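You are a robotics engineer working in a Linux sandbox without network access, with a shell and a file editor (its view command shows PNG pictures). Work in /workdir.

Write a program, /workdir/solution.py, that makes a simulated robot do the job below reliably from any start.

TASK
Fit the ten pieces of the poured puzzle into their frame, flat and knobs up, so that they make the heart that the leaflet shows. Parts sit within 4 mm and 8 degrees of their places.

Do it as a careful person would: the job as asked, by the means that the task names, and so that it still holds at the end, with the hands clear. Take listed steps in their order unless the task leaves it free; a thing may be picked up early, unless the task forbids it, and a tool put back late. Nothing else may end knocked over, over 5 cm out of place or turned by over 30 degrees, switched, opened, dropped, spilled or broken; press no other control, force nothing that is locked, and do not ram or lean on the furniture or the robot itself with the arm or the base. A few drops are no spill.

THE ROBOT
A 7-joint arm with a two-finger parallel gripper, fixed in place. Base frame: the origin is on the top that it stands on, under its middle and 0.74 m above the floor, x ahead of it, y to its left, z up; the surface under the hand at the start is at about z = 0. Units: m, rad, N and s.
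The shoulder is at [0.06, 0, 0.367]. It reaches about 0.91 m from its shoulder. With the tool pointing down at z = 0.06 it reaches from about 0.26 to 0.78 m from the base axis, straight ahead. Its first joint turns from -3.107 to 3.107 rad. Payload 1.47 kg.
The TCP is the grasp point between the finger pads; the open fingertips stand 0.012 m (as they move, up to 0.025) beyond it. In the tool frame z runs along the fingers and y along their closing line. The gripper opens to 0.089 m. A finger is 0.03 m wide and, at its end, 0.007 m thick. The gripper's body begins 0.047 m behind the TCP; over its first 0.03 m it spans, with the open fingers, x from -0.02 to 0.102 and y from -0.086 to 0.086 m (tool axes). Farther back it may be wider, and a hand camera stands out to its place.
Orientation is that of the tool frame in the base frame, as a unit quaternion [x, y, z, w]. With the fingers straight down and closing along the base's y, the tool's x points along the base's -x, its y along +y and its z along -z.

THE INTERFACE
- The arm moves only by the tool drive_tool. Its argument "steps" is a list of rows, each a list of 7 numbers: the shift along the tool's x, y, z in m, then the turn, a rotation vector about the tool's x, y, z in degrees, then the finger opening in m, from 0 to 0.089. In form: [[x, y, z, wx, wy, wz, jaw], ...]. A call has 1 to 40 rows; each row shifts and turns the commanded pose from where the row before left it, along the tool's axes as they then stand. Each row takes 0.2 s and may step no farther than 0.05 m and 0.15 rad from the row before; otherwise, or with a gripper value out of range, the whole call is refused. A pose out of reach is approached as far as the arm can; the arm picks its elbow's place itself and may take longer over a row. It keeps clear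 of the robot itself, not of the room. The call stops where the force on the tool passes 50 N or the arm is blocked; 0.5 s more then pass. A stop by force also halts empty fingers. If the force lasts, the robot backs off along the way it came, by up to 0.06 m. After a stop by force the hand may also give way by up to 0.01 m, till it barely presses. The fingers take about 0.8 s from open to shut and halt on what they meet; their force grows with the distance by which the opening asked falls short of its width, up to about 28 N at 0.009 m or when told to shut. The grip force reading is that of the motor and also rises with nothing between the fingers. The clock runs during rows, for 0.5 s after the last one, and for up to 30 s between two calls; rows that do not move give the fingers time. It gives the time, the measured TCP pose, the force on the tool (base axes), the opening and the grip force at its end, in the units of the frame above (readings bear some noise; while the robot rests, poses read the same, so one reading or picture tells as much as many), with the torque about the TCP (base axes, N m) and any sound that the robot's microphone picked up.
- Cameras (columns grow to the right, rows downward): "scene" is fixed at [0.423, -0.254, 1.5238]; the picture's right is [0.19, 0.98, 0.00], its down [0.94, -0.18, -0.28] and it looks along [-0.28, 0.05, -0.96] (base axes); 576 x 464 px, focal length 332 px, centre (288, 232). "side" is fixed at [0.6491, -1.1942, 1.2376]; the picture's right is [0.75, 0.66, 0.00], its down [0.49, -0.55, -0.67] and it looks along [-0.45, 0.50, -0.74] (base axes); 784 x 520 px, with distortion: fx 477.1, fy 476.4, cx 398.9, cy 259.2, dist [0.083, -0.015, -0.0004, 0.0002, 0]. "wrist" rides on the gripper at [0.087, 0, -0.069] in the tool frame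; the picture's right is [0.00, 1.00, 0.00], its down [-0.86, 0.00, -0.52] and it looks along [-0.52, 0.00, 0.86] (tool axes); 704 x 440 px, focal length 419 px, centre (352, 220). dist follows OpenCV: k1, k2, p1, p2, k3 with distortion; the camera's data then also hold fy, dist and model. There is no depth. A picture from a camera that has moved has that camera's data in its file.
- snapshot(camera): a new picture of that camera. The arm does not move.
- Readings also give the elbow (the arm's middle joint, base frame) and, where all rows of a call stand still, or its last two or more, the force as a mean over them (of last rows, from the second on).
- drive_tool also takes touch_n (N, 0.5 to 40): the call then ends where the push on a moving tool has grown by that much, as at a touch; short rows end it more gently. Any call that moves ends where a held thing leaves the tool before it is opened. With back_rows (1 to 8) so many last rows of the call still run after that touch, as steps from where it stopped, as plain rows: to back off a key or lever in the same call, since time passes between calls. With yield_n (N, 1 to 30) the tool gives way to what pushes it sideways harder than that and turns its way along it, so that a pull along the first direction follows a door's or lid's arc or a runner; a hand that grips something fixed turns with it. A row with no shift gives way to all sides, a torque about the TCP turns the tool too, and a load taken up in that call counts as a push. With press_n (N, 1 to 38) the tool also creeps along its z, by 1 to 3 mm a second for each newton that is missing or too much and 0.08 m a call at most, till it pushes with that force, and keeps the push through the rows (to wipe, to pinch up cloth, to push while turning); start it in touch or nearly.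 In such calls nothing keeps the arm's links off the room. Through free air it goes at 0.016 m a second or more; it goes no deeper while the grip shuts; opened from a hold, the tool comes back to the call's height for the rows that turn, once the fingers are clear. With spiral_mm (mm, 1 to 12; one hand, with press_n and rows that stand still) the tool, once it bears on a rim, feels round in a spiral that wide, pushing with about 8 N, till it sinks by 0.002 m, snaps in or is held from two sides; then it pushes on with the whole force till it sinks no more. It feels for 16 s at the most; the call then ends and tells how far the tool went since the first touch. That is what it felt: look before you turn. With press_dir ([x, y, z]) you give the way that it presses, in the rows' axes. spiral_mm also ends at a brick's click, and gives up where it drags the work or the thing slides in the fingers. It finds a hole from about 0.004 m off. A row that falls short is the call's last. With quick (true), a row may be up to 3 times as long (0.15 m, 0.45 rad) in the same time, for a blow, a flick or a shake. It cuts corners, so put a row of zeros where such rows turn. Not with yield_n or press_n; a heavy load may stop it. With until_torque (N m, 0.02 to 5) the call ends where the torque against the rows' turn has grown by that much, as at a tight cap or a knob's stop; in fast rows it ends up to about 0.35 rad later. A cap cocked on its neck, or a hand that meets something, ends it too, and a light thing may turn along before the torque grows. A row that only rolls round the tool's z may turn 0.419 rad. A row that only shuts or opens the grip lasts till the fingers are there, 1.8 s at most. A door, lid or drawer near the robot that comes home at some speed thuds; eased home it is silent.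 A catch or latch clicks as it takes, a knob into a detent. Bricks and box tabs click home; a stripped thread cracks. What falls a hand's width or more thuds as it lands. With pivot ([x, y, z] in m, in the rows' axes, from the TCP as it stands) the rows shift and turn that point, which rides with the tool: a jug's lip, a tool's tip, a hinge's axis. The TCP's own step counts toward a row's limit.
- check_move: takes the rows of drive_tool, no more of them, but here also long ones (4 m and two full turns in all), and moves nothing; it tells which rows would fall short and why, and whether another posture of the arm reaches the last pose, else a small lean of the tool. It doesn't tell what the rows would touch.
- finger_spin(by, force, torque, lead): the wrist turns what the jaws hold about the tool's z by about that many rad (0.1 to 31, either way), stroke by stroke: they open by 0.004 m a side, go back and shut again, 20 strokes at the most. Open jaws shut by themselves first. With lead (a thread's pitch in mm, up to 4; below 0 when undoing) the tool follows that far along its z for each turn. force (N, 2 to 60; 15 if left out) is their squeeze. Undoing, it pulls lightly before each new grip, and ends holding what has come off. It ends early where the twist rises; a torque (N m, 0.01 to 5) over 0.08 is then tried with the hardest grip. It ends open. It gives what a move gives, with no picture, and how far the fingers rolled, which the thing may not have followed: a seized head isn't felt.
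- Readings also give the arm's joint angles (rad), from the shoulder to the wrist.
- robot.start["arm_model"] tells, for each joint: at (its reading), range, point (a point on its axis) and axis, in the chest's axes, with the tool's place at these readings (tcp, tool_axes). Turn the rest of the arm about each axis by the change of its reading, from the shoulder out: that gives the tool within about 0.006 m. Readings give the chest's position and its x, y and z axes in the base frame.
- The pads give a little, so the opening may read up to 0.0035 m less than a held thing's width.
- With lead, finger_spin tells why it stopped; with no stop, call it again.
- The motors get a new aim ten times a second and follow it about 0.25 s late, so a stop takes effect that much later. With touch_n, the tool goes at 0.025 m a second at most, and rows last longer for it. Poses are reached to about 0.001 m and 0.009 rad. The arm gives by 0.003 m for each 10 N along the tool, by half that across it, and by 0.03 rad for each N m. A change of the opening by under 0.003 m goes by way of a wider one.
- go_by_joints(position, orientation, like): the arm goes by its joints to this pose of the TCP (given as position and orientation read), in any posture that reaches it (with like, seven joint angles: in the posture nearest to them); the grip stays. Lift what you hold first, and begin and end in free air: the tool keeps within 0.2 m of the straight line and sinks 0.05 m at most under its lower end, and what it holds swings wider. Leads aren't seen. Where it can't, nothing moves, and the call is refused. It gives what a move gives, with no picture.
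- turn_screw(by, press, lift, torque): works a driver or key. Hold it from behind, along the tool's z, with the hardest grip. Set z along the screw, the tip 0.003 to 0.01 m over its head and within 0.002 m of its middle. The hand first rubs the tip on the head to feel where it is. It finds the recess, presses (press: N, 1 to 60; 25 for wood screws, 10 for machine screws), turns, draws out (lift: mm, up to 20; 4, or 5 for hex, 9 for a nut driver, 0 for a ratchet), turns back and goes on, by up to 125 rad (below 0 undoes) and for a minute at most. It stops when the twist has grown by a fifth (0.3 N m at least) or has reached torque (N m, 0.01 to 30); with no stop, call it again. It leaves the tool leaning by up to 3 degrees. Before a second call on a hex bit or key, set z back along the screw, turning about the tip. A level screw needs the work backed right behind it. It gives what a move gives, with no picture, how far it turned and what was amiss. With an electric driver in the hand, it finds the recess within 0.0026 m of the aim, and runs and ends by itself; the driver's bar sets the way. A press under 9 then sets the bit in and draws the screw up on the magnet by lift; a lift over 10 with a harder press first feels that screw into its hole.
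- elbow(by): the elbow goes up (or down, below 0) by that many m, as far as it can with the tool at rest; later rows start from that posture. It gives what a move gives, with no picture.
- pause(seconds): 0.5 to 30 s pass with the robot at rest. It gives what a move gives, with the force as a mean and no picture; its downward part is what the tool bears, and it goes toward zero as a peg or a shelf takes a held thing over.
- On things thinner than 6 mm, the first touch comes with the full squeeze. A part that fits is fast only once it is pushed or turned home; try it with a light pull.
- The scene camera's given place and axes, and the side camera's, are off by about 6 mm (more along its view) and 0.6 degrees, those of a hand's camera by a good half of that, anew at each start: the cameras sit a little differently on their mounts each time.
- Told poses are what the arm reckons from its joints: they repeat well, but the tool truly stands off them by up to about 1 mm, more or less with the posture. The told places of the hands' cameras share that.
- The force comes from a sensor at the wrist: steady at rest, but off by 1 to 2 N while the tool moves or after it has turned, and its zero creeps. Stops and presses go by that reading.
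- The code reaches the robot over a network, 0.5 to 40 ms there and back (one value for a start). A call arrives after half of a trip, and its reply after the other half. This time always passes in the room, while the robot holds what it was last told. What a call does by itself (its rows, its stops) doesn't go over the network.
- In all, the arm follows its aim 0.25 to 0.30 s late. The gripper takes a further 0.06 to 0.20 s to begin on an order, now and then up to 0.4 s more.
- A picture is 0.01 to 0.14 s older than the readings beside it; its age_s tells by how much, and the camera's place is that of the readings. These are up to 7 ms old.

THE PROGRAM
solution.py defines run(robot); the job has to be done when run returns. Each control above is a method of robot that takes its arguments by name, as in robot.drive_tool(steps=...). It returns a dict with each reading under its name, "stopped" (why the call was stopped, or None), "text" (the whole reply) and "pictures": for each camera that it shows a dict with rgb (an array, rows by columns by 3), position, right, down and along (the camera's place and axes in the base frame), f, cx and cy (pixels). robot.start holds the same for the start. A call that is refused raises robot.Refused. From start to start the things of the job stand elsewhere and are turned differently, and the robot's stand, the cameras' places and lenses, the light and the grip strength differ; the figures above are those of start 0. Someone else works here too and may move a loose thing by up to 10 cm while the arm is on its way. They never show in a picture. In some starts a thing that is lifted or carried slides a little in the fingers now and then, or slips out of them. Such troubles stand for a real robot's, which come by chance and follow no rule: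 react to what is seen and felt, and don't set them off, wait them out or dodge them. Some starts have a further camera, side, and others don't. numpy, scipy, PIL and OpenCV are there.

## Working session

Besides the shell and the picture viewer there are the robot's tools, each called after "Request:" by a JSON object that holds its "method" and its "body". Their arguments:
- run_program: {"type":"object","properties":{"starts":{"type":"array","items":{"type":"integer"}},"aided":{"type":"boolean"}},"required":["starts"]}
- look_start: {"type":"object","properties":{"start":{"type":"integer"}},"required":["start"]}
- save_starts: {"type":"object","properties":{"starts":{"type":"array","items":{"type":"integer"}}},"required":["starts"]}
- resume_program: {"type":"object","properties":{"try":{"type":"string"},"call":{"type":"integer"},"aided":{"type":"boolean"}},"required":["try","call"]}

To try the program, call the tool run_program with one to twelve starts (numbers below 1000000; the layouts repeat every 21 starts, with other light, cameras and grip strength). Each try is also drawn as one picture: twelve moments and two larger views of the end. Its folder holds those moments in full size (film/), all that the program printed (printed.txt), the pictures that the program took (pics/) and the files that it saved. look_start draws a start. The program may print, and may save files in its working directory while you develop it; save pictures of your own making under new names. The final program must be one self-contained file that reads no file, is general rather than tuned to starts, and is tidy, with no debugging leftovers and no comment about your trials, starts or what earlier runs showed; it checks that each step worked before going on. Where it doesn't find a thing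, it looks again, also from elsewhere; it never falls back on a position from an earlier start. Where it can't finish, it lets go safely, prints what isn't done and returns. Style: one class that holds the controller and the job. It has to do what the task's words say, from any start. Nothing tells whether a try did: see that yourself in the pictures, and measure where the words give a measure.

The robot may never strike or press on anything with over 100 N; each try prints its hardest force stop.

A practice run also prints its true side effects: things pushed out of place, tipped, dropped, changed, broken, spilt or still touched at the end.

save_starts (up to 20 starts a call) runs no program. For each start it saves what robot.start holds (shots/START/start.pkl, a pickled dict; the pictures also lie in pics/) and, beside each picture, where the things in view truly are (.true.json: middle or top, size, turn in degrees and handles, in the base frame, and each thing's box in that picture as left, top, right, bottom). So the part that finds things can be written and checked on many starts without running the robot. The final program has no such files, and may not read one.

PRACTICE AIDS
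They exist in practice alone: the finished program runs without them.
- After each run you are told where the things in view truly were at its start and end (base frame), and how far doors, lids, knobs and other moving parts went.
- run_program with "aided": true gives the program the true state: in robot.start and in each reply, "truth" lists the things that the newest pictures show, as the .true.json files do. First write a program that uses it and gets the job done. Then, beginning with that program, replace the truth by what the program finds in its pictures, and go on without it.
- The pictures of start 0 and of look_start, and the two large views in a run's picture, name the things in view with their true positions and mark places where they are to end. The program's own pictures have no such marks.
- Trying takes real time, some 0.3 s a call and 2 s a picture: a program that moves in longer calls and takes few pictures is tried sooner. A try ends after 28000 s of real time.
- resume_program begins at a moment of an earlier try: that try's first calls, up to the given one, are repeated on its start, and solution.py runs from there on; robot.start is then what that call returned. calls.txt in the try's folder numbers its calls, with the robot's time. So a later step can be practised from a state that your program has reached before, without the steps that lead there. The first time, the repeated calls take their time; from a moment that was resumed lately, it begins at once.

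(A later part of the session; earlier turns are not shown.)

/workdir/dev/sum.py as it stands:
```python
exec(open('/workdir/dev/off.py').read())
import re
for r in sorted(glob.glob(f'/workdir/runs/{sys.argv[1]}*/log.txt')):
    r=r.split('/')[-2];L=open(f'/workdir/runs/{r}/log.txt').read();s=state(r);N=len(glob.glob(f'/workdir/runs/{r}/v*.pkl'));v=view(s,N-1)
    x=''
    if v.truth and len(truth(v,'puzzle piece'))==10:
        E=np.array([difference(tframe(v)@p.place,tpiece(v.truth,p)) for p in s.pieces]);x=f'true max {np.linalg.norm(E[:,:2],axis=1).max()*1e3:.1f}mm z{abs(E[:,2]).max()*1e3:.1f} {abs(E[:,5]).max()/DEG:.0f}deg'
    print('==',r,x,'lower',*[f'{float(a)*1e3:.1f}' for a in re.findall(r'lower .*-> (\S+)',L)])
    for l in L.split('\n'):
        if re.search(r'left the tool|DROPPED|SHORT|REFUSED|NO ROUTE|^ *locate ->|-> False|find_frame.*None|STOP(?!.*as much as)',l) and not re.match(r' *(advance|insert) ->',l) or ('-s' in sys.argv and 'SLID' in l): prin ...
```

Request:
{"method": "run_program", "body": {"starts": [1,8,12,13,14,15,16,18,19,20], "aided": true}}

```text
start 1: the program ran to its end; ended at 496 s after 298 calls; force stops 0; side effects: none; picture: runs/014_start1/film.png
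truly, at the start (base frame, m): puzzle frame middle [0.308, -0.099, 0.013], turned -78.0 degrees; puzzle piece middle [0.237, -0.291, 0.012], turned -161.0 degrees; puzzle piece middle [0.416, -0.458, 0.012], turned -3.0 degrees; puzzle piece middle [0.486, 0.205, 0.012], turned -97.0 degrees; puzzle piece middle [0.301, 0.216, 0.012], turned -40.0 degrees; puzzle piece middle [0.409, 0.098, 0.012], turned 17.0 degrees; puzzle piece middle [0.3, 0.113, 0.012], turned -101.0 degrees; puzzle piece middle [0.083, -0.276, 0.012], turned -63.0 degrees; puzzle piece middle [0.41, -0.332, 0.012], turned -38.0 degrees; puzzle piece middle [0.187, 0.186, 0.012], turned -45.0 degrees; puzzle piece middle [0.226, -0.409, 0.012], turned -28.0 degrees; puzzle leaflet middle [0.594, -0.102, 0.133], turned -91.0 degrees
truly, at the end (base frame, m): puzzle frame middle [0.308, -0.099, 0.013], turned -78.0 degrees; puzzle piece middle [0.327, -0.028, 0.032], turned -78.0 degrees; puzzle piece middle [0.353, -0.055, 0.032], turned -78.0 degrees; puzzle piece middle [0.317, -0.075, 0.032], turned -78.0 degrees; puzzle piece middle [0.25, -0.088, 0.032], turned -78.0 degrees; puzzle piece middle [0.287, -0.053, 0.032], turned -78.0 degrees; puzzle piece middle [0.317, -0.119, 0.032], turned -79.0 degrees; puzzle piece middle [0.259, -0.136, 0.032], turned -78.0 degrees; puzzle piece middle [0.362, -0.113, 0.032], turned -78.0 degrees; puzzle piece middle [0.315, -0.161, 0.032], turned -78.0 degrees; puzzle piece middle [0.367, -0.153, 0.032], turned -78.0 degrees; puzzle leaflet middle [0.594, -0.102, 0.133], turned -91.0 degrees
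All ten pieces lie in their places.
clock 496.3 calls 298 pics 96 cpu 54 tries [1, 1, 1, 2, 1, 1, 2, 1, 1, 1]

start 8: the program ran to its end; ended at 472 s after 291 calls; force stops 0; side effects: none; picture: runs/014_start8/film.png
truly, at the start (base frame, m): puzzle frame middle [0.424, 0.002, 0.013], turned -40.0 degrees; puzzle piece middle [0.742, -0.143, 0.012], turned 143.0 degrees; puzzle piece middle [0.493, -0.205, 0.012], turned -119.0 degrees; puzzle piece middle [0.297, -0.15, 0.012], turned -12.0 degrees; puzzle piece middle [0.261, 0.296, 0.012], turned -106.0 degrees; puzzle piece middle [0.225, 0.085, 0.012], turned -81.0 degrees; puzzle piece middle [0.375, 0.325, 0.012], turned -113.0 degrees; puzzle piece middle [0.656, -0.049, 0.012], turned -77.0 degrees; puzzle piece middle [0.415, -0.288, 0.012], turned 149.0 degrees; puzzle piece middle [0.312, 0.204, 0.012], turned 14.0 degrees; puzzle piece middle [0.657, -0.215, 0.012], turned 128.0 degrees
truly, at the end (base frame, m): puzzle frame middle [0.424, 0.002, 0.013], turned -40.0 degrees; puzzle piece middle [0.395, 0.069, 0.032], turned -39.0 degrees; puzzle piece middle [0.433, 0.064, 0.032], turned -40.0 degrees; puzzle piece middle [0.417, 0.026, 0.032], turned -40.0 degrees; puzzle piece middle [0.372, -0.026, 0.032], turned -40.0 degrees; puzzle piece middle [0.379, 0.025, 0.032], turned -40.0 degrees; puzzle piece middle [0.443, -0.01, 0.032], turned -40.0 degrees; puzzle piece middle [0.409, -0.057, 0.032], turned -40.0 degrees; puzzle piece middle [0.475, 0.025, 0.032], turned -39.0 degrees; puzzle piece middle [0.468, -0.043, 0.032], turned -40.0 degrees; puzzle piece middle [0.505, -0.006, 0.032], turned -41.0 degrees; puzzle leaflet middle [0.628, 0.204, 0.133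], turned -45.0 degrees
All ten pieces lie in their places.
clock 472.0 calls 291 pics 95 cpu 47 tries [1, 1, 2, 1, 1, 1, 1, 1, 1, 1]

start 12: the program ran to its end; ended at 497 s after 316 calls; force stops 0; side effects: none; picture: runs/014_start12/film.png
truly, at the start (base frame, m): puzzle frame middle [0.388, 0.336, 0.013], turned 2.0 degrees; puzzle piece middle [0.707, 0.383, 0.012], turned -173.0 degrees; puzzle piece middle [0.422, 0.094, 0.012], turned -97.0 degrees; puzzle piece middle [0.113, 0.27, 0.012], turned -164.0 degrees; puzzle piece middle [0.161, 0.439, 0.012], turned -87.0 degrees; puzzle piece middle [0.214, 0.325, 0.012], turned -24.0 degrees; puzzle piece middle [0.024, 0.319, 0.012], turned -174.0 degrees; puzzle piece middle [0.629, 0.325, 0.012], turned -89.0 degrees; puzzle piece middle [0.58, 0.422, 0.012], turned 48.0 degrees; puzzle piece middle [0.175, 0.149, 0.012], turned 31.0 degrees; puzzle piece middle [0.634, 0.095, 0.012], turned -29.0 degrees; puzzle leaflet middle [0.391, 0.598, 0.133], turned 0.0 degrees
truly, at the end (base frame, m): puzzle frame middle [0.388, 0.336, 0.013], turned 2.0 degrees; puzzle piece middle [0.321, 0.368, 0.032], turned 3.0 degrees; puzzle piece middle [0.353, 0.389, 0.032], turned 2.0 degrees; puzzle piece middle [0.365, 0.35, 0.032], turned 2.0 degrees; puzzle piece middle [0.368, 0.281, 0.032], turned 2.0 degrees; puzzle piece middle [0.338, 0.323, 0.032], turned 2.0 degrees; puzzle piece middle [0.409, 0.341, 0.032], turned 2.0 degrees; puzzle piece middle [0.416, 0.282, 0.032], turned 2.0 degrees; puzzle piece middle [0.411, 0.387, 0.032], turned 2.0 degrees; puzzle piece middle [0.451, 0.333, 0.032], turned 2.0 degrees; puzzle piece middle [0.453, 0.384, 0.032], turned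 2.0 degrees
All ten pieces lie in their places.
clock 497.2 calls 316 pics 104 cpu 53 tries [1, 1, 1, 2, 1, 1, 2, 1, 1, 1]

start 13: the program ran to its end; ended at 526 s after 327 calls; force stops 0; side effects: none; picture: runs/014_start13/film.png
truly, at the start (base frame, m): puzzle frame middle [0.435, 0.009, 0.013], turned 51.0 degrees; puzzle piece middle [0.772, -0.119, 0.012], turned -127.0 degrees; puzzle piece middle [0.559, -0.356, 0.012], turned -140.0 degrees; puzzle piece middle [0.241, -0.058, 0.012], turned 47.0 degrees; puzzle piece middle [0.331, 0.178, 0.012], turned -145.0 degrees; puzzle piece middle [0.26, 0.126, 0.012], turned -145.0 degrees; puzzle piece middle [0.276, 0.326, 0.012], turned -29.0 degrees; puzzle piece middle [0.64, -0.136, 0.012], turned -46.0 degrees; puzzle piece middle [0.447, -0.296, 0.012], turned -29.0 degrees; puzzle piece middle [0.219, 0.257, 0.012], turned 93.0 degrees; puzzle piece middle [0.669, -0.235, 0.012], turned 113.0 degrees; puzzle leaflet middle [0.643, 0.195, 0.133], turned -44.0 degrees
truly, at the end (base frame, m): puzzle frame middle [0.435, 0.009, 0.013], turned 51.0 degrees; puzzle piece middle [0.367, -0.021, 0.032], turned 50.0 degrees; puzzle piece middle [0.372, 0.017, 0.032], turned 51.0 degrees; puzzle piece middle [0.41, 0.001, 0.032], turned 51.0 degrees; puzzle piece middle [0.462, -0.043, 0.032], turned 50.0 degrees; puzzle piece middle [0.412, -0.037, 0.032], turned 51.0 degrees; puzzle piece middle [0.445, 0.027, 0.032], turned 51.0 degrees; puzzle piece middle [0.494, -0.007, 0.032], turned 50.0 degrees; puzzle piece middle [0.411, 0.059, 0.032], turned 50.0 degrees; puzzle piece middle [0.48, 0.053, 0.032], turned 51.0 degrees; puzzle piece middle [0.441, 0.089, 0.032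], turned 50.0 degrees; puzzle leaflet middle [0.643, 0.195, 0.133], turned -44.0 degrees
All ten pieces lie in their places.
clock 525.8 calls 327 pics 107 cpu 54 tries [1, 1, 1, 1, 1, 2, 2, 1, 1, 1]

start 14: the program ran to its end; ended at 831 s after 586 calls; force stops 0; side effects: none; picture: runs/014_start14/film.png
truly, at the start (base frame, m): puzzle frame middle [0.444, -0.037, 0.013], turned -47.0 degrees; puzzle piece middle [0.766, -0.204, 0.012], turned 149.0 degrees; puzzle piece middle [0.673, -0.231, 0.012], turned 150.0 degrees; puzzle piece middle [0.324, -0.176, 0.012], turned -143.0 degrees; puzzle piece middle [0.386, 0.144, 0.012], turned 118.0 degrees; puzzle piece middle [0.31, 0.078, 0.012], turned -69.0 degrees; puzzle piece middle [0.219, 0.237, 0.012], turned 91.0 degrees; puzzle piece middle [0.598, -0.136, 0.012], turned -76.0 degrees; puzzle piece middle [0.399, -0.301, 0.012], turned 142.0 degrees; puzzle piece middle [0.185, -0.06, 0.012], turned -1.0 degrees; puzzle piece middle [0.588, -0.373, 0.012], turned 115.0 degrees; puzzle leaflet middle [0.628, 0.134, 0.133], turned -45.0 degrees
truly, at the end (base frame, m): puzzle frame middle [0.444, -0.038, 0.013], turned -47.0 degrees; puzzle piece middle [0.766, -0.204, 0.012], turned 149.0 degrees; puzzle piece middle [0.461, 0.022, 0.032], turned -47.0 degrees; puzzle piece middle [0.439, -0.011, 0.032], turned -47.0 degrees; puzzle piece middle [0.389, -0.059, 0.032], turned -47.0 degrees; puzzle piece middle [0.401, -0.01, 0.032], turned -47.0 degrees; puzzle piece middle [0.462, -0.05, 0.032], turned -46.0 degrees; puzzle piece middle [0.421, -0.094, 0.032], turned -46.0 degrees; puzzle piece middle [0.498, -0.02, 0.032], turned -46.0 degrees; puzzle piece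 middle [0.482, -0.088, 0.032], turned -47.0 degrees; puzzle piece middle [0.521, -0.055, 0.032], turned -47.0 degrees; puzzle leaflet middle [0.628, 0.134, 0.133], turned -45.0 degrees
Not in place: left outer lobe.
clock 830.9 calls 586 pics 202 cpu 106 tries [5, 5, 1, 2, 1, 5, 10, 1, 2, 1]

start 15: the program ran to its end; ended at 478 s after 304 calls; force stops 0; side effects: none; picture: runs/014_start15/film.png
truly, at the start (base frame, m): puzzle frame middle [0.447, 0.199, 0.013], turned -3.0 degrees; puzzle piece middle [0.736, 0.37, 0.012], turned 16.0 degrees; puzzle piece middle [0.597, 0.01, 0.012], turned 94.0 degrees; puzzle piece middle [0.247, 0.091, 0.012], turned 21.0 degrees; puzzle piece middle [0.121, 0.336, 0.012], turned -162.0 degrees; puzzle piece middle [0.258, 0.261, 0.012], turned 9.0 degrees; puzzle piece middle [0.156, 0.237, 0.012], turned -107.0 degrees; puzzle piece middle [0.629, 0.285, 0.012], turned -38.0 degrees; puzzle piece middle [0.622, 0.127, 0.012], turned 23.0 degrees; puzzle piece middle [0.165, 0.12, 0.012], turned 83.0 degrees; puzzle piece middle [0.709, 0.084, 0.012], turned 131.0 degrees; puzzle leaflet middle [0.432, 0.497, 0.133], turned 1.0 degrees
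truly, at the end (base frame, m): puzzle frame middle [0.447, 0.199, 0.013], turned -3.0 degrees; puzzle piece middle [0.383, 0.236, 0.032], turned -3.0 degrees; puzzle piece middle [0.416, 0.254, 0.032], turned -3.0 degrees; puzzle piece middle [0.426, 0.215, 0.032], turned -3.0 degrees; puzzle piece middle [0.421, 0.147, 0.032], turned -3.0 degrees; puzzle piece middle [0.397, 0.191, 0.032], turned -3.0 degrees; puzzle piece middle [0.47, 0.202, 0.032], turned -3.0 degrees; puzzle piece middle [0.471, 0.143, 0.032], turned -3.0 degrees; puzzle piece middle [0.475, 0.249, 0.032], turned -3.0 degrees; puzzle piece middle [0.51, 0.19, 0.032], turned -2.0 degrees; puzzle piece middle [0.515, 0.243, 0.032], turned -3.0 degrees; puzzle leaflet middle [0.432, 0.497, 0.133], turned 1.0 degrees
All ten pieces lie in their places.
clock 477.9 calls 304 pics 102 cpu 52 tries [1, 1, 1, 2, 1, 1, 2, 1, 1, 1]

start 16: the program ran to its end; ended at 504 s after 325 calls; force stops 0; side effects: none; picture: runs/014_start16/film.png
truly, at the start (base frame, m): puzzle frame middle [0.427, -0.218, 0.013], turned -48.0 degrees; puzzle piece middle [0.523, -0.457, 0.012], turned 141.0 degrees; puzzle piece middle [0.742, -0.292, 0.012], turned 45.0 degrees; puzzle piece middle [0.284, -0.078, 0.012], turned -17.0 degrees; puzzle piece middle [0.211, 0.144, 0.012], turned 8.0 degrees; puzzle piece middle [0.364, -0.007, 0.012], turned 81.0 degrees; puzzle piece middle [0.283, 0.03, 0.012], turned -42.0 degrees; puzzle piece middle [0.614, -0.285, 0.012], turned 154.0 degrees; puzzle piece middle [0.562, -0.368, 0.012], turned -165.0 degrees; puzzle piece middle [0.203, -0.016, 0.012], turned 7.0 degrees; puzzle piece middle [0.331, -0.39, 0.012], turned -69.0 degrees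; puzzle leaflet middle [0.628, -0.008, 0.133], turned -45.0 degrees
truly, at the end (base frame, m): puzzle frame middle [0.427, -0.218, 0.013], turned -48.0 degrees; puzzle piece middle [0.409, -0.148, 0.032], turned -48.0 degrees; puzzle piece middle [0.446, -0.157, 0.032], turned -49.0 degrees; puzzle piece middle [0.424, -0.192, 0.032], turned -49.0 degrees; puzzle piece middle [0.371, -0.236, 0.032], turned -49.0 degrees; puzzle piece middle [0.386, -0.188, 0.032], turned -49.0 degrees; puzzle piece middle [0.445, -0.231, 0.032], turned -49.0 degrees; puzzle piece middle [0.404, -0.274, 0.032], turned -48.0 degrees; puzzle piece middle [0.481, -0.203, 0.032], turned -48.0 degrees; puzzle piece middle [0.465, -0.269, 0.032], turned -48.0 degrees; puzzle piece middle [0.506, -0.236, 0.032], turned -48.0 degrees; puzzle leaflet middle [0.628, -0.008, 0.133], turned -45.0 degrees
All ten pieces lie in their places.
clock 503.8 calls 325 pics 106 cpu 53 tries [1, 1, 1, 2, 1, 1, 1, 1, 2, 1]

start 18: the program ran to its end; ended at 532 s after 344 calls; force stops 0; side effects: none; picture: runs/014_start18/film.png
truly, at the start (base frame, m): puzzle frame middle [0.59, -0.136, 0.013], turned -55.0 degrees; puzzle piece middle [0.766, -0.36, 0.012], turned -20.0 degrees; puzzle piece middle [0.613, -0.37, 0.012], turned -120.0 degrees; puzzle piece middle [0.3, 0.092, 0.012], turned 58.0 degrees; puzzle piece middle [0.528, 0.064, 0.012], turned -37.0 degrees; puzzle piece middle [0.444, -0.012, 0.012], turned -72.0 degrees; puzzle piece middle [0.406, 0.131, 0.012], turned 22.0 degrees; puzzle piece middle [0.809, -0.23, 0.012], turned -74.0 degrees; puzzle piece middle [0.477, -0.384, 0.012], turned 166.0 degrees; puzzle piece middle [0.333, -0.095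, 0.012], turned 5.0 degrees; puzzle piece middle [0.559, -0.482, 0.012], turned -116.0 degrees
truly, at the end (base frame, m): puzzle frame middle [0.59, -0.136, 0.013], turned -55.0 degrees; puzzle piece middle [0.58, -0.064, 0.032], turned -56.0 degrees; puzzle piece middle [0.615, -0.079, 0.032], turned -56.0 degrees; puzzle piece middle [0.589, -0.11, 0.032], turned -55.0 degrees; puzzle piece middle [0.532, -0.148, 0.032], turned -55.0 degrees; puzzle piece middle [0.552, -0.101, 0.032], turned -55.0 degrees; puzzle piece middle [0.605, -0.151, 0.032], turned -55.0 degrees; puzzle piece middle [0.559, -0.189, 0.032], turned -55.0 degrees; puzzle piece middle [0.645, -0.127, 0.032], turned -55.0 degrees; puzzle piece middle [0.62, -0.191, 0.032], turned -55.0 degrees; puzzle piece middle [0.665, -0.165, 0.032], turned -56.0 degrees
All ten pieces lie in their places.
clock 532.0 calls 344 pics 116 cpu 61 tries [1, 2, 1, 1, 1, 2, 3, 1, 2, 1]

start 19: the program ran to its end; ended at 481 s after 302 calls; force stops 0; side effects: none; picture: runs/014_start19/film.png
truly, at the start (base frame, m): puzzle frame middle [0.397, 0.313, 0.013], turned -6.0 degrees; puzzle piece middle [0.572, 0.307, 0.012], turned -148.0 degrees; puzzle piece middle [0.766, 0.37, 0.012], turned 49.0 degrees; puzzle piece middle [0.169, 0.219, 0.012], turned 13.0 degrees; puzzle piece middle [0.029, 0.503, 0.012], turned -62.0 degrees; puzzle piece middle [0.173, 0.367, 0.012], turned -24.0 degrees; puzzle piece middle [0.242, 0.525, 0.012], turned -156.0 degrees; puzzle piece middle [0.685, 0.377, 0.012], turned 3.0 degrees; puzzle piece middle [0.494, 0.152, 0.012], turned -95.0 degrees; puzzle piece middle [0.428, 0.074, 0.012], turned 77.0 degrees; puzzle piece middle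 [0.659, 0.27, 0.012], turned 27.0 degrees; puzzle leaflet middle [0.509, 0.563, 0.133], turned -1.0 degrees
truly, at the end (base frame, m): puzzle frame middle [0.397, 0.313, 0.013], turned -6.0 degrees; puzzle piece middle [0.335, 0.352, 0.032], turned -5.0 degrees; puzzle piece middle [0.369, 0.369, 0.032], turned -6.0 degrees; puzzle piece middle [0.377, 0.329, 0.032], turned -5.0 degrees; puzzle piece middle [0.369, 0.261, 0.032], turned -6.0 degrees; puzzle piece middle [0.347, 0.308, 0.032], turned -6.0 degrees; puzzle piece middle [0.42, 0.315, 0.032], turned -5.0 degrees; puzzle piece middle [0.418, 0.256, 0.032], turned -6.0 degrees; puzzle piece middle [0.427, 0.36, 0.032], turned -5.0 degrees; puzzle piece middle [0.46, 0.302, 0.032], turned -5.0 degrees; puzzle piece middle [0.467, 0.353, 0.032], turned -5.0 degrees
All ten pieces lie in their places.
clock 481.1 calls 302 pics 101 cpu 51 tries [1, 2, 1, 1, 1, 1, 1, 1, 2, 1]

start 20: the program ran to its end; ended at 472 s after 292 calls; force stops 0; side effects: none; picture: runs/014_start20/film.png
truly, at the start (base frame, m): puzzle frame middle [0.336, 0.318, 0.013], turned -3.0 degrees; puzzle piece middle [0.686, 0.439, 0.012], turned 30.0 degrees; puzzle piece middle [0.504, 0.295, 0.012], turned 163.0 degrees; puzzle piece middle [0.228, 0.134, 0.012], turned 17.0 degrees; puzzle piece middle [0.163, 0.444, 0.012], turned -93.0 degrees; puzzle piece middle [0.46, 0.119, 0.012], turned 125.0 degrees; puzzle piece middle [-0.009, 0.417, 0.012], turned 34.0 degrees; puzzle piece middle [0.584, 0.427, 0.012], turned 5.0 degrees; puzzle piece middle [0.605, 0.315, 0.012], turned 72.0 degrees; puzzle piece middle [0.097, 0.344, 0.012], turned 50.0 degrees; puzzle piece middle [0.591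, 0.191, 0.012], turned 148.0 degrees; dabbing brush middle [0.835, 0.206, 0.028], turned 0.0 degrees
truly, at the end (base frame, m): puzzle frame middle [0.336, 0.318, 0.013], turned -3.0 degrees; puzzle piece middle [0.272, 0.354, 0.032], turned -3.0 degrees; puzzle piece middle [0.304, 0.373, 0.032], turned -3.0 degrees; puzzle piece middle [0.315, 0.333, 0.032], turned -3.0 degrees; puzzle piece middle [0.31, 0.265, 0.032], turned -3.0 degrees; puzzle piece middle [0.286, 0.309, 0.032], turned -3.0 degrees; puzzle piece middle [0.357, 0.321, 0.032], turned -2.0 degrees; puzzle piece middle [0.36, 0.262, 0.032], turned -2.0 degrees; puzzle piece middle [0.363, 0.368, 0.032], turned -3.0 degrees; puzzle piece middle [0.398, 0.309, 0.032], turned -2.0 degrees; puzzle piece middle [0.404, 0.362, 0.032], turned -2.0 degrees; puzzle leaflet middle [0.285, 0.586, 0.133], turned -1.0 degrees
All ten pieces lie in their places.
clock 471.7 calls 292 pics 98 cpu 49 tries [1, 1, 1, 1, 1, 1, 2, 1, 1, 1]
```

```bash
cd /workdir; python3 dev/sum.py 014 | uniq | cut -c1-170 | head -60; cat runs/014*/log.txt | grep -E "roomiest_pose.*0.0025" | awk '{print $NF}' | sort -n | head -5
```

```text
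== 014_start1 true max 1.8mm z0.0 1deg lower -0.1 -0.7 -1.0 -0.7 0.3 -0.7 0.4 2.2 -0.0 -0.9
    STOP call131 stopped in row 15: the arm was blocked (arm near the robot's body); the commanded pose is now the measured one [0.2118, 0.1789, 0.0865] [0.2, 0.1, -0.4] 
    pick -> False 
   locate -> True (187.6 191.1 8.0 y-45.4 t0.0)
    pick -> False 
   locate -> True (152.3 -272.3 8.0 y170.6 t0.0)
== 014_start12 true max 1.4mm z0.0 1deg lower 1.0 0.2 -0.7 -0.7 -0.6 -0.9 -0.0 0.0 -0.3 1.1 -0.5 0.3
== 014_start13 true max 2.1mm z0.0 1deg lower 1.2 -0.2 0.0 0.0 0.0 0.3 -0.5 0.1 0.5 -0.0 1.0 0.3
== 014_start14 true max 421.4mm z20.0 164deg lower -0.8 -0.7 -0.8 -0.7 -1.7 -0.1 -2.2 -0.2 -0.7 -0.3 -0.1 -0.7 -0.0 -0.6 -0.1 -0.9 0.6 -0.7 -0.2 -0.8 -1.2
    STOP call105 stopped in row 9: the held thing left the tool; the commanded pose is now the measured one [0.4232, -0.0818, 0.0934] [-0.7, 0.1, -0.3] 0.0
   locate -> True (467.9 -86.2 31.1 y-48.2 t7.1)
    pick -> False 
   locate -> True (701.4 -298.2 8.0 y144.9 t0.0)
== 014_start15 true max 2.3mm z0.0 1deg lower -0.4 -0.8 -1.0 -0.1 -0.7 -0.6 -0.9 0.2 -0.1 1.5 0.2 -0.6
== 014_start16 true max 1.5mm z0.0 1deg lower 0.9 -1.4 -0.7 -1.2 -0.3 0.4 0.1 0.9 0.6 0.3 -0.9 -0.2
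== 014_start18 true max 1.9mm z0.0 1deg lower -0.5 0.0 -0.2 -0.8 0.6 -0.6 -0.6 -0.8 -0.0 0.2 -0.1 1.8 -0.1
    pick -> False 
   locate -> True (602.4 -453.1 8.0 y-103.9 t0.0)
== 014_start19 true max 2.1mm z0.0 1deg lower 1.1 -0.2 -0.2 0.3 0.1 -0.1 -0.8 0.9 0.8 0.7 -0.2 0.4
== 014_start20 true max 2.7mm z0.0 1deg lower -0.0 -0.8 0.1 0.1 -0.0 0.0 -0.4 0.6 -0.2 0.7 -1.0
== 014_start8 true max 2.6mm z0.0 1deg lower 0.7 -0.9 -0.1 0.6 0.3 0.4 -0.6 0.4 0.3 -0.5 -0.3
0.45
0.49
0.52
0.58
0.62
```

```bash
cd /workdir && wc -l src/* && cat src/a_head.py src/g_job.py
```

```text
  111 src/a2_shapes.py
  187 src/a_head.py
  240 src/b_motion.py
  121 src/c_sight.py
  103 src/d_survey.py
   99 src/e_pieces.py
  175 src/f_look.py
  299 src/g_job.py
 1335 total
"""Fit the ten pieces of the poured puzzle into their heart-shaped frame.

The hand camera surveys the table, is calibrated on the frame and tells the
pieces apart by their outlines. It then remembers each piece's marbling and
follows that on the table, in the fingers and in the frame. The pieces go in
by their knobs, in the order of the leaflet's steps.

Lengths are in metres and poses are 4 x 4 matrices in the base frame.
"""
from itertools import product
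from types import SimpleNamespace

import cv2
import numpy as np
from scipy.ndimage import gaussian_filter1d
from scipy.optimize import least_squares, minimize
from scipy.spatial.transform import Rotation

MM = 1e-3
DEG = np.pi / 180

# The puzzle, in the frame's axes: the origin in its middle, the heart's tip toward -y.
FRAME_HALF = np.array([110, 105]) * MM
FRAME_TOP = 26 * MM
RECESS_DEPTH = 6 * MM
HEART_SIDE = 105 * MM       # the heart is a square with a half disc on two of its sides
HEART_TIP = -89.05 * MM
LOBE_FACETS = 15
RECESS_PLAY = 0.6 * MM      # the recess is this much wider than the heart
KERF = 0.65 * MM            # a piece is this much smaller than its cell
THICKNESS = 8 * MM
FACE_HEIGHTS = THICKNESS + np.array([0, FRAME_TOP - RECESS_DEPTH, FRAME_TOP])  # on the table, in the recess, on its rim
KNOB_HEIGHT = 16 * MM
KNOB_RADIUS = 6 * MM
CUT_ENDS_MM = {
    "A": (-64.56, 66.76), "B": (-39.69, 32.11), "C": (-43.42, 21.7), "D": (-84.49, 0.28),
    "E": (0, 49.4), "F": (-14.34, -18.3), "G": (0, -17.93), "H": (-45.66, -43.39),
    "I": (0, 31.57), "J": (48.39, 73.4), "K": (41.47, 26.44), "L": (89.22, 18.79),
    "M": (0, -19.58), "N": (34.76, -21.31), "O": (51.45, -37.6), "T": (0, -89.05), "U": (0, 59.44),
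}
# The leaflet's steps. Each piece lies to the left of its chain of cuts.
STEPS = (
    {"left tip": "TGFH", "right tip": "ONMT", "left flank": "HFCD"},
    {"right flank": "LKNO", "right middle": "IMNKI", "left middle": "FGEBCF"},
    {"left outer lobe": "DCBA", "right outer lobe": "JKL", "left inner lobe": "ABEU", "right inner lobe": "UIKJ"},
)

# The leaflet's board, in its own axes: across, and up from where it meets the table.
LEAFLET_SIZE = np.array([420, 305]) * MM
LEAFLET_SLOPE = 60 * DEG
# Its pictures of the frame in full colour: middle, half size, and whether the heart is filled.
LEAFLET_PICTURES_MM = (((-134.5, 196), (51, 45), False), ((-0.5, 78), (61, 53), True), ((133, 71), (54, 51), True))

# The robot.
SHOULDER = np.array([0.06, 0.0])
STAND_BOXES = (((-0.14, -0.12, 0.07), (0.14, 0.22, 0.10)),      # plate
               ((-0.115, -0.115, 0.0), (0.115, 0.115, 0.07)),   # foot
               ((0.005, -0.055, 0.10), (0.115, 0.055, 0.42)),   # column
               ((-0.135, 0.145, 0.10), (-0.065, 0.215, 1.0)))   # camera pole
TABLE_BOX = (np.eye(4), (-2, -2, -1), (2, 2, 0))
CAMERA_PLACE = (0.0868, 0.0, -0.069)
CAMERA_PITCH = 31.14 * DEG
JAW_WIDE, JAW_READY, JAW_RELEASE, JAW_SHUT = 0.089, 0.028, 0.019, 0.0
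FINGER_TIP = 25 * MM
FINGER_HALF_WIDTH = 15 * MM
CARRY_HEIGHT = 0.066        # of a carried piece's face: it passes over the knobs in the frame

APPROACH = 0.04             # the hand waits this far above a grip
HOVER = 0.011               # a piece waits this far above its seat
SURVEY_HEIGHT = 0.36
TOUCH_FORCE = 3
LEANS = ((0,), (12, -12), (18, -18), (24, -24), (34, -34), (45, -45))   # of the hand on a knob, in degrees

# The job.
PLACE_SHIFT, PLACE_TURN = 3.2 * MM, 5 * DEG     # what a piece may be off its place, with a margin to the task's
SNUG = 1.0 * MM             # a piece is set this much aside to leave room for the next ones
ENTRY_ROOM = 2.5 * MM       # wished for all round a piece as it goes in
TRIES = 10
ALIKE = np.array([0.02, 0.02, 0.02, 0.15, 0.15, 0.5])   # poses of the hand that differ by less count as one grip

# The eye.
CLOSE, OVERVIEW = 0.18, 0.28    # distances of the camera from a piece and from the frame
LOOK_TURNS_AND_LEANS = [(turn, 0) for turn in (0, 90, -90, 150, -150, 45, -45)] + [(0, lean) for lean in (15, 30, -15, 45, -30)]
TEAL, WOOD, TABLE = range(3)
SEARCH_REACH = 0.92
WIDE_SPANS, NEAR_SPANS = (24, 12, 6, 3, 2), (6, 3, 2)   # pixels over which edges are looked for, pass by pass
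LOOSE = np.array([0.01, 0.01, 0.01, 0.02, 0.02, 0.05])  # leeway of a fit: shifts, then turns
LYING = np.array([0.01, 0.01, 0.0005, 0.002, 0.002, 0.2])
STEADY = np.array([0.002, 0.002, 0.0007, 0.003, 0.003, 0.01])
GRIPPED = np.array([0.0005, 0.0005, 0.0001, 0.001, 0.001, 0.01])
SLID = np.array([0.0001, 0.0001, 0.005, 0.002, 0.002, 0.2])
HELD = np.array([0.003, 0.003, 0.002, 0.1, 0.1, 0.1])
GLARE_FREE = 0.3
TUMBLED = np.array([0.01, 0.01, 0.01, 0.3, 0.3, 0.3])
FACE_STEP = 0.5 * MM
FRAME_MATCH, OUTLINE_MATCH, MARBLING_MATCH, HELD_MATCH = 0.65, 0.76, 0.5, 0.45


def pose(shift=(0, 0, 0), turn=(0, 0, 0)):
    matrix = np.eye(4)
    matrix[:3, :3] = cv2.Rodrigues(np.array(turn, float))[0]
    matrix[:3, 3] = shift
    return matrix


def flat(x, y, z, yaw):
    return pose((x, y, z), (0, 0, yaw))


def hand_pose(point, yaw, lean=0.0):
    """Fingers down, the camera's side toward yaw, the fingertips swung toward that side by lean."""
    return flat(*point, yaw) @ np.diag([1.0, -1, -1, 1]) @ pose(turn=(0, lean, 0))


def raised(matrix, by):
    return pose((0, 0, by)) @ matrix


def withdrawn(hand, rise):
    """The hand lifted by a piece's thickness and drawn back along its fingers for the rest of the rise."""
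    return raised(hand, THICKNESS) @ pose((0, 0, (rise - THICKNESS) / hand[2, 2]))


def nudged(matrix, change):
    return matrix @ pose(change[:3], change[3:])


def inverse(matrix):
    return np.linalg.inv(matrix)


def apply(matrix, points):
    return np.asarray(points) @ matrix[:3, :3].T + matrix[:3, 3]


def difference(first, second):
    """The shift and the rotation vector that lead from one pose to another, in the first one's axes."""
    step = inverse(first) @ second
    return np.r_[step[:3, 3], Rotation.from_matrix(step[:3, :3]).as_rotvec()]


def yaw_of(matrix):
    return np.arctan2(matrix[1, 0], matrix[0, 0])


def tilt_of(matrix):
    return np.arccos(np.clip(matrix[2, 2], -1, 1))


def level(matrix, z):
    return flat(*matrix[:2, 3], z, yaw_of(matrix))


def level_if_flat(matrix):
    return level(matrix, matrix[2, 3]) if tilt_of(matrix) < 2 * DEG else matrix


def knob_grips(leans, step=15):
    """Poses of the hand on a knob, in the piece's axes: all round it, at these leans (degrees)."""
    grips = []
    for yaw, lean in product(np.arange(0, 360, step) * DEG, np.array(leans) * DEG):
        aside = np.clip(lean * 0.02, -8 * MM, 8 * MM)
        height = 2 * MM + (FINGER_HALF_WIDTH - abs(aside)) * abs(np.sin(lean))
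        grips.append(hand_pose((0, 0, height), yaw, lean) @ pose((aside, 0, -FINGER_TIP)))
    return grips


def wrapped(angle):
    return (angle + np.pi) % (2 * np.pi) - np.pi


def bearing_of(point):
    return np.arctan2(point[1] - SHOULDER[1], point[0] - SHOULDER[0])


def reach_of(point):
    return np.linalg.norm(point[:2] - SHOULDER)


def at_height(points, z):
    points = np.asarray(points, float)
    return np.concatenate([points, np.broadcast_to(z, points.shape[:-1])[..., None]], axis=-1)


CAMERA_MOUNT = pose(CAMERA_PLACE, (0, -CAMERA_PITCH, 0)) @ pose(turn=(0, 0, np.pi / 2))


    # ------------------------------------------------------------------ gripping

    def can_grip(self, placed, grip, jaw):
        hand = placed @ grip
        rise = max(CARRY_HEIGHT - placed[2, 3], APPROACH)
        return all(self.feasible(one, jaw) for one in (hand, withdrawn(hand, rise), withdrawn(hand, rise / 2)))

    def awkwardness(self, placed, grip, jaw):
        """Low for a hand that stands upright, has its camera outward, has room, and has not failed there yet."""
        _, _, _, yaw, pitch, roll = self.to_station(placed @ grip)
        crowding = np.maximum(0, 1 - np.divide(self.hand_room(placed @ grip, jaw, sideways=True), (5 * MM, 8 * MM)))
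        failures = sum(np.linalg.norm(difference(hand, placed @ grip) / ALIKE) < 1 for hand in self.failed_hands)
        leaning = abs(pitch) * (4 + 8 * abs(np.sin(yaw))) + 8 * abs(roll)
        return (yaw / 2) ** 4 + leaning + 3 * (crowding.sum() + failures)

    def grips_at(self, placed, jaw, grips):
        """Those of the grips that can be made on a piece at that pose, the handiest first."""
        return (grip for grip in sorted(grips, key=lambda grip: self.awkwardness(placed, grip, jaw))
                if self.can_grip(placed, grip, jaw))

    def fitting_grips(self, piece):
        """The most upright grips with which the piece can be put in its place."""
        for leans in LEANS:
            if grips := list(self.grips_at(self.frame @ piece.place, JAW_RELEASE, knob_grips(leans))):
                return grips
        return []

    def pick(self, piece, grip):
        """Take a piece by its knob. False, with the hand empty and clear, if that did not work."""
        self.jaw = JAW_READY if self.feasible(piece.pose @ grip, JAW_READY + 4 * MM) else JAW_RELEASE
        self.failed_hands.append(piece.pose @ grip)
        if not self.travel(withdrawn(piece.pose @ grip, APPROACH)):
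            return False
        view = self.snap()
        marbled = self.follow_marbling([view], piece, piece.marbling, piece.pose, LYING)
        outlined = self.fit_piece(view, piece, marbled.pose if marbled.score > MARBLING_MATCH else piece.pose, NEAR_SPANS, LYING)
        if marbled.score < MARBLING_MATCH and outlined.score < OUTLINE_MATCH:
            return False
        piece.pose = (outlined if outlined.score > OUTLINE_MATCH else marbled).pose
        hand = level_if_flat(piece.pose) @ grip
        if self.drive(withdrawn(hand, KNOB_HEIGHT + 3 * MM)) and self.drive(hand, stride=4 * MM, touch_n=TOUCH_FORCE):
            self.set_jaw(JAW_SHUT)
        if not self.grips_knob():
            self.let_go()
            return False
        view = self.snap()
        held = inverse(view.hand) @ piece.pose
        held[1, 3] = 0
        fit = self.fit_piece(view, piece, view.hand @ held, NEAR_SPANS, GRIPPED)
        if fit.score < HELD_MATCH:
            self.let_go()
            return False
        self.failed_hands.pop()
        self.held = piece
        piece.in_hand, piece.held_marbling = inverse(view.hand) @ fit.pose, self.face_of(view, piece, fit.pose)
        self.drive(raised(self.aim, THICKNESS), withdrawn(self.aim, max(CARRY_HEIGHT - piece.pose[2, 3], 0.025)), stride=0.012, rest=1)
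        return self.still_held()

    def grips_knob(self):
        return self.jaw == JAW_SHUT and abs(self.reading["opening"] - 2 * KNOB_RADIUS) < 3.5 * MM

    def still_held(self):
        """Keep track of the piece in the hand; if it has gone, open the hand and clear off."""
        self.held.pose = self.aim @ self.held.in_hand
        if self.grips_knob():
            return True
        self.let_go()
        return False

    def let_go(self):
        self.set_jaw(max(self.jaw, JAW_RELEASE, self.reading["opening"] + 7 * MM * (self.jaw == JAW_SHUT)))
        self.held = None
        self.drive(withdrawn(self.aim, APPROACH), stride=0.015, rest=2)

    def carry(self, placed):
        """Take the held piece above a pose and look at it there. None if it did not get there."""
        piece = self.held
        way = self.route(self.aim, raised(placed, CARRY_HEIGHT - placed[2, 3]) @ inverse(piece.in_hand), 2 * KNOB_RADIUS)
        if way is None:
            return None
        arrived = self.drive(*way, rest=2)
        if not arrived:
            self.drive(rest=3)
        return self.snap() if self.still_held() and arrived else None

    def follow_held(self, view):
        """Measure the held piece in the hand. False if it hangs askew or cannot be made out.

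        It may sit as it did, have slid along and about its knob, or have shifted in any way: each of these is
        believed only if it explains the outline and the marbling clearly better than the one before.
        """
        piece = self.held
        before = view.hand @ piece.in_hand

        def candidate(guess, leeway, doubt):
            marbled = self.follow_marbling([view], piece, piece.held_marbling, guess, leeway, grains=(4, 4, 2, 2))
            fit = self.fit_piece(view, piece, marbled.pose, NEAR_SPANS, leeway)
            likeness = self.compare_marbling(view, piece, piece.held_marbling, fit.pose, 1.2)[0]
            return SimpleNamespace(pose=fit.pose, score=(fit.score + likeness) / 2 - doubt)

        candidates = [candidate(before, GRIPPED / 5, 0)]
        candidates[0].pose = before
        candidates += [candidate(before @ pose((0, 0, -slide * MM)), SLID, 0.06) for slide in (0, 3.5, 7, 10.5)]
        candidates.append(candidate(max(candidates, key=lambda one: one.score).pose, HELD, 0.14))
        best = max(candidates, key=lambda one: one.score)
        piece.pose = best.pose if best.score > HELD_MATCH else before
        piece.in_hand = inverse(view.hand) @ piece.pose
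        self.dbg = np.array([one.score for one in candidates]), difference(before, piece.pose) * 1e3
        return best.score > HELD_MATCH and tilt_of(piece.pose) < 3 * DEG

    def lower(self, hand):
        """Feel down to that pose of the hand and a little beyond. How far above it the piece met something."""
        self.drive(raised(hand, -4 * MM), stride=2 * MM, touch_n=TOUCH_FORCE)
        return self.reading["position"][2] - hand[2, 3]

    # ------------------------------------------------------------------ putting down

    def parking_poses(self, next_grips):
        """Free places on the table for the held piece, near ones first, from which it can be gripped anew."""
        piece = self.held
        grip = inverse(piece.in_hand)
        boxes = [box for box in self.obstacles() if box is not TABLE_BOX]
        boxes += [(other.pose, (*other.outline.min(axis=0), -1), (*other.outline.max(axis=0), 1))
                  for other in self.pieces if other is not piece and other.pose is not None]
        spots = [spot for spot, room in zip(self.table_spots, self.distances(self.table_spots, boxes))
                 if room > 0.065 and 0.3 < reach_of(spot) < 0.6]
        spots.sort(key=lambda spot: np.linalg.norm(spot - piece.pose[:3, 3]))
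        for wanted in (next_grips, knob_grips((0,))):
            for spot, turn in product(spots, np.array([0, 45, -45, 90, -90, 135, -135]) * DEG):
                placed = flat(*spot, bearing_of(spot) + turn - yaw_of(grip))
                if self.can_grip(placed, grip, JAW_RELEASE) and any(self.can_grip(placed, one, JAW_READY) for one in wanted):
                    yield placed

    def park(self, next_grips):
        """Put the held piece down on a free part of the table. False if it was lost on the way."""
        piece, tried = self.held, []
        for placed in self.parking_poses(next_grips):
            if any(np.linalg.norm(placed[:3, 3] - spot) < 0.06 for spot in tried):
                continue
            tried.append(placed[:3, 3])
            view = self.carry(placed)
            if self.held is None:
                return False
            if view is not None:
                self.follow_held(view)
                hand = placed @ inverse(piece.in_hand)
                self.drive(raised(hand, 8 * MM), stride=5 * MM, touch_n=TOUCH_FORCE)
                if not self.reading["stopped"] and self.lower(hand) < 6 * MM or len(tried) > 3:
                    piece.pose = placed
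                    self.let_go()
                    return True
                self.drive(raised(hand, CARRY_HEIGHT - THICKNESS))
        raise RuntimeError("there is no free place on the table")

    def room_around(self, piece, placed, others):
        """For points all round a piece at that pose in the frame, the gap to the wall or to the nearest other piece."""
        points = apply(placed, at_height(np.vstack([piece.outline, rim_of(piece.outline, 2 * MM)[:, :2]]), 0))
        outlines = [apply(inverse(self.frame) @ other.pose, at_height(other.outline, 0)) for other in others]
        return np.min([depth_inside(RECESS, points)] + [-depth_inside(one, points) for one in outlines], axis=0)

    def roomiest_pose(self, piece, wish, wanted):
        """The pose in the frame, near the wished one, that keeps the wanted room to the wall and the other pieces."""
        def changed(change):
            return wish @ flat(*change[:2] * MM, 0, change[2] * 2 * DEG)

        def cost(change):
            lack = np.maximum(wanted - self.room_around(piece, changed(change), self.seated()), 0) / MM
            return np.sqrt(np.sum(lack ** 4)) + 0.02 * change @ change

        options = {"initial_simplex": np.vstack([np.zeros(3), 0.5 * np.eye(3)]), "xatol": 0.02, "fatol": 1e-3}
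        return changed(minimize(cost, np.zeros(3), method="Nelder-Mead", options=options).x)

    def hover(self, entry):
        """Bring the held piece just over a pose in the frame, by sight. False if it slid or the frame has gone."""
        piece = self.held
        target = raised(self.frame @ entry, HOVER) @ inverse(piece.in_hand)
        self.drive(target, stride=5 * MM, rest=2, touch_n=TOUCH_FORCE)
        for _ in range(4):
            if self.reading["stopped"]:
                return False
            view = self.snap()
            if not self.follow_held(view) or not self.track_frame(view):
                return False
            error = difference(piece.pose, raised(self.frame @ entry, HOVER))
            if np.linalg.norm(error[:2]) + 0.03 * abs(error[5]) < 0.6 * MM:
                break
            correction = piece.pose @ flat(*0.7 * error[[0, 1, 2, 5]]) @ inverse(piece.pose)
            self.drive(correction @ self.aim, rest=2)
        return True

    def insert(self):
        """Lower the held piece into its place, ease it toward the wall and let go. False if it did not go in."""
        piece = self.held
        view = self.carry(self.frame @ piece.place)
        if view is None or not self.follow_held(view) or not self.track_frame(view):
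            return False
        entry = self.roomiest_pose(piece, piece.place, ENTRY_ROOM)
        for aside in np.vstack([np.zeros((2, 2)), circle(1.2 * MM, 4)]):
            if not self.hover(pose((*aside, 0)) @ entry):
                break
            seat = raised(self.aim, (self.frame @ entry)[2, 3] - piece.pose[2, 3])
            if self.lower(seat) < 2.5 * MM:
                self.ease_outward(piece)
                self.let_go()
                view = self.snap()
                piece.seated = self.track_frame(view) and self.check_seat(view, piece)
                return piece.seated
            self.drive(raised(seat, HOVER), stride=5 * MM)
        self.drive(raised(self.aim, CARRY_HEIGHT - (self.aim @ piece.in_hand)[2, 3]), rest=2)
        self.still_held()
        return False

    def ease_outward(self, piece):
        """Slide the held piece a little away from the places that are still empty, to leave room there."""
        empty = [other.place[:3, 3] for other in self.pieces if other is not piece and not other.seated]
        away = piece.place[:3, 3] - np.mean(empty, axis=0) if empty else np.zeros(3)
        goal = self.roomiest_pose(piece, pose(SNUG * away / max(np.linalg.norm(away), MM)) @ piece.place, 0.5 * MM)
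        hand = self.frame @ goal @ inverse(piece.in_hand)
        hand[2, 3] = self.reading["position"][2] + 0.5 * MM
        self.drive(raised(self.aim, hand[2, 3] - self.aim[2, 3]), hand, stride=MM)
        piece.pose = self.frame @ goal

    # ------------------------------------------------------------------ the job

    def seated(self):
        return [piece for piece in self.pieces if piece.seated]

    def in_the_way(self, piece):
        """The topmost loose piece that lies on this one or on its place, if any."""
        def overlap(other, placed):
            rim = apply(inverse(placed) @ other.pose, rim_of(other.outline, 3 * MM)[:, :3])
            return depth_inside(piece.outline, np.vstack([rim, rim.mean(axis=0)])).max() > 0

        blocking = [other for other in self.pieces
                    if other is not piece and other.pose is not None and not other.seated
                    and (overlap(other, self.frame @ piece.place)
                         or overlap(other, piece.pose) and other.pose[2, 3] > piece.pose[2, 3] + 2 * MM)]
        return max(blocking, key=lambda other: other.pose[2, 3], default=None)

    def crowder_of(self, piece):
        """The fitted piece that juts farthest into this one's place, if that place has become too small."""
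        entry = self.roomiest_pose(piece, piece.place, ENTRY_ROOM)
        if self.room_around(piece, entry, self.seated()).min() > 0.3 * MM:
            return None
        return min((other for other in self.seated() if other.tries < TRIES / 2), default=None,
                   key=lambda other: self.room_around(piece, piece.place, [other]).min())

    def advance(self, piece, aside=False):
        """Bring a piece into its place, or else to where it can be gripped for that. False if neither worked."""
        fitting = self.fitting_grips(piece)
        if not fitting:
            raise RuntimeError(f"the place of the {piece.name} piece is out of reach")
        place = self.frame @ piece.place
        fitting.sort(key=lambda grip: self.awkwardness(place, grip, JAW_RELEASE) +
                     self.awkwardness(piece.pose, grip, JAW_READY) - 30 * np.max(piece.outline @ grip[:2, 0]))
        direct = next((grip for grip in fitting if self.can_grip(piece.pose, grip, JAW_RELEASE)), None)
        if direct is not None and tilt_of(piece.pose) < 2 * DEG and not aside:
            if not self.pick(piece, direct):
                return False
            if self.insert():
                return True
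        else:
            grip = next(self.grips_at(piece.pose, JAW_RELEASE, knob_grips(sum(LEANS, ()), step=5)), None)
            if grip is None or not self.pick(piece, grip):
                return False
        return self.held is not None and self.park(fitting)

    def fit_all(self):
        """Fit the first piece that is not in its place, and so on, checking the whole frame after each move."""
        while loose := [piece for piece in self.pieces if not piece.seated and piece.tries < TRIES]:
            due = loose[0]
            due.tries += 1
            if due.pose is None:
                self.locate(due)
            elif crowder := self.crowder_of(due):
                crowder.seated = False
            else:
                piece = self.in_the_way(due) or due
                if not self.advance(piece, aside=piece is not due):
                    self.locate(piece)
            self.inspect()

    def work(self):
        try:
            self.rise_from_start()
            self.explore()
            self.fit_all()
        except (RuntimeError, self.robot.Refused) as trouble:
            print(f"Stopped early: {trouble}.")
        if self.held is not None:
            self.drive(raised(self.aim, -self.aim[2, 3]), stride=3 * MM, touch_n=TOUCH_FORCE)
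            self.let_go()
        self.travel(self.from_station([bearing_of(self.aim[:3, 3]), 0.33, SURVEY_HEIGHT, 0, 0, 0]))
        missing = [piece.name for piece in self.pieces if not piece.seated]
        print(f"Not in place: {', '.join(missing)}." if missing else "All ten pieces lie in their places.")


def run(robot):
    PuzzleFitter(robot).work()
```

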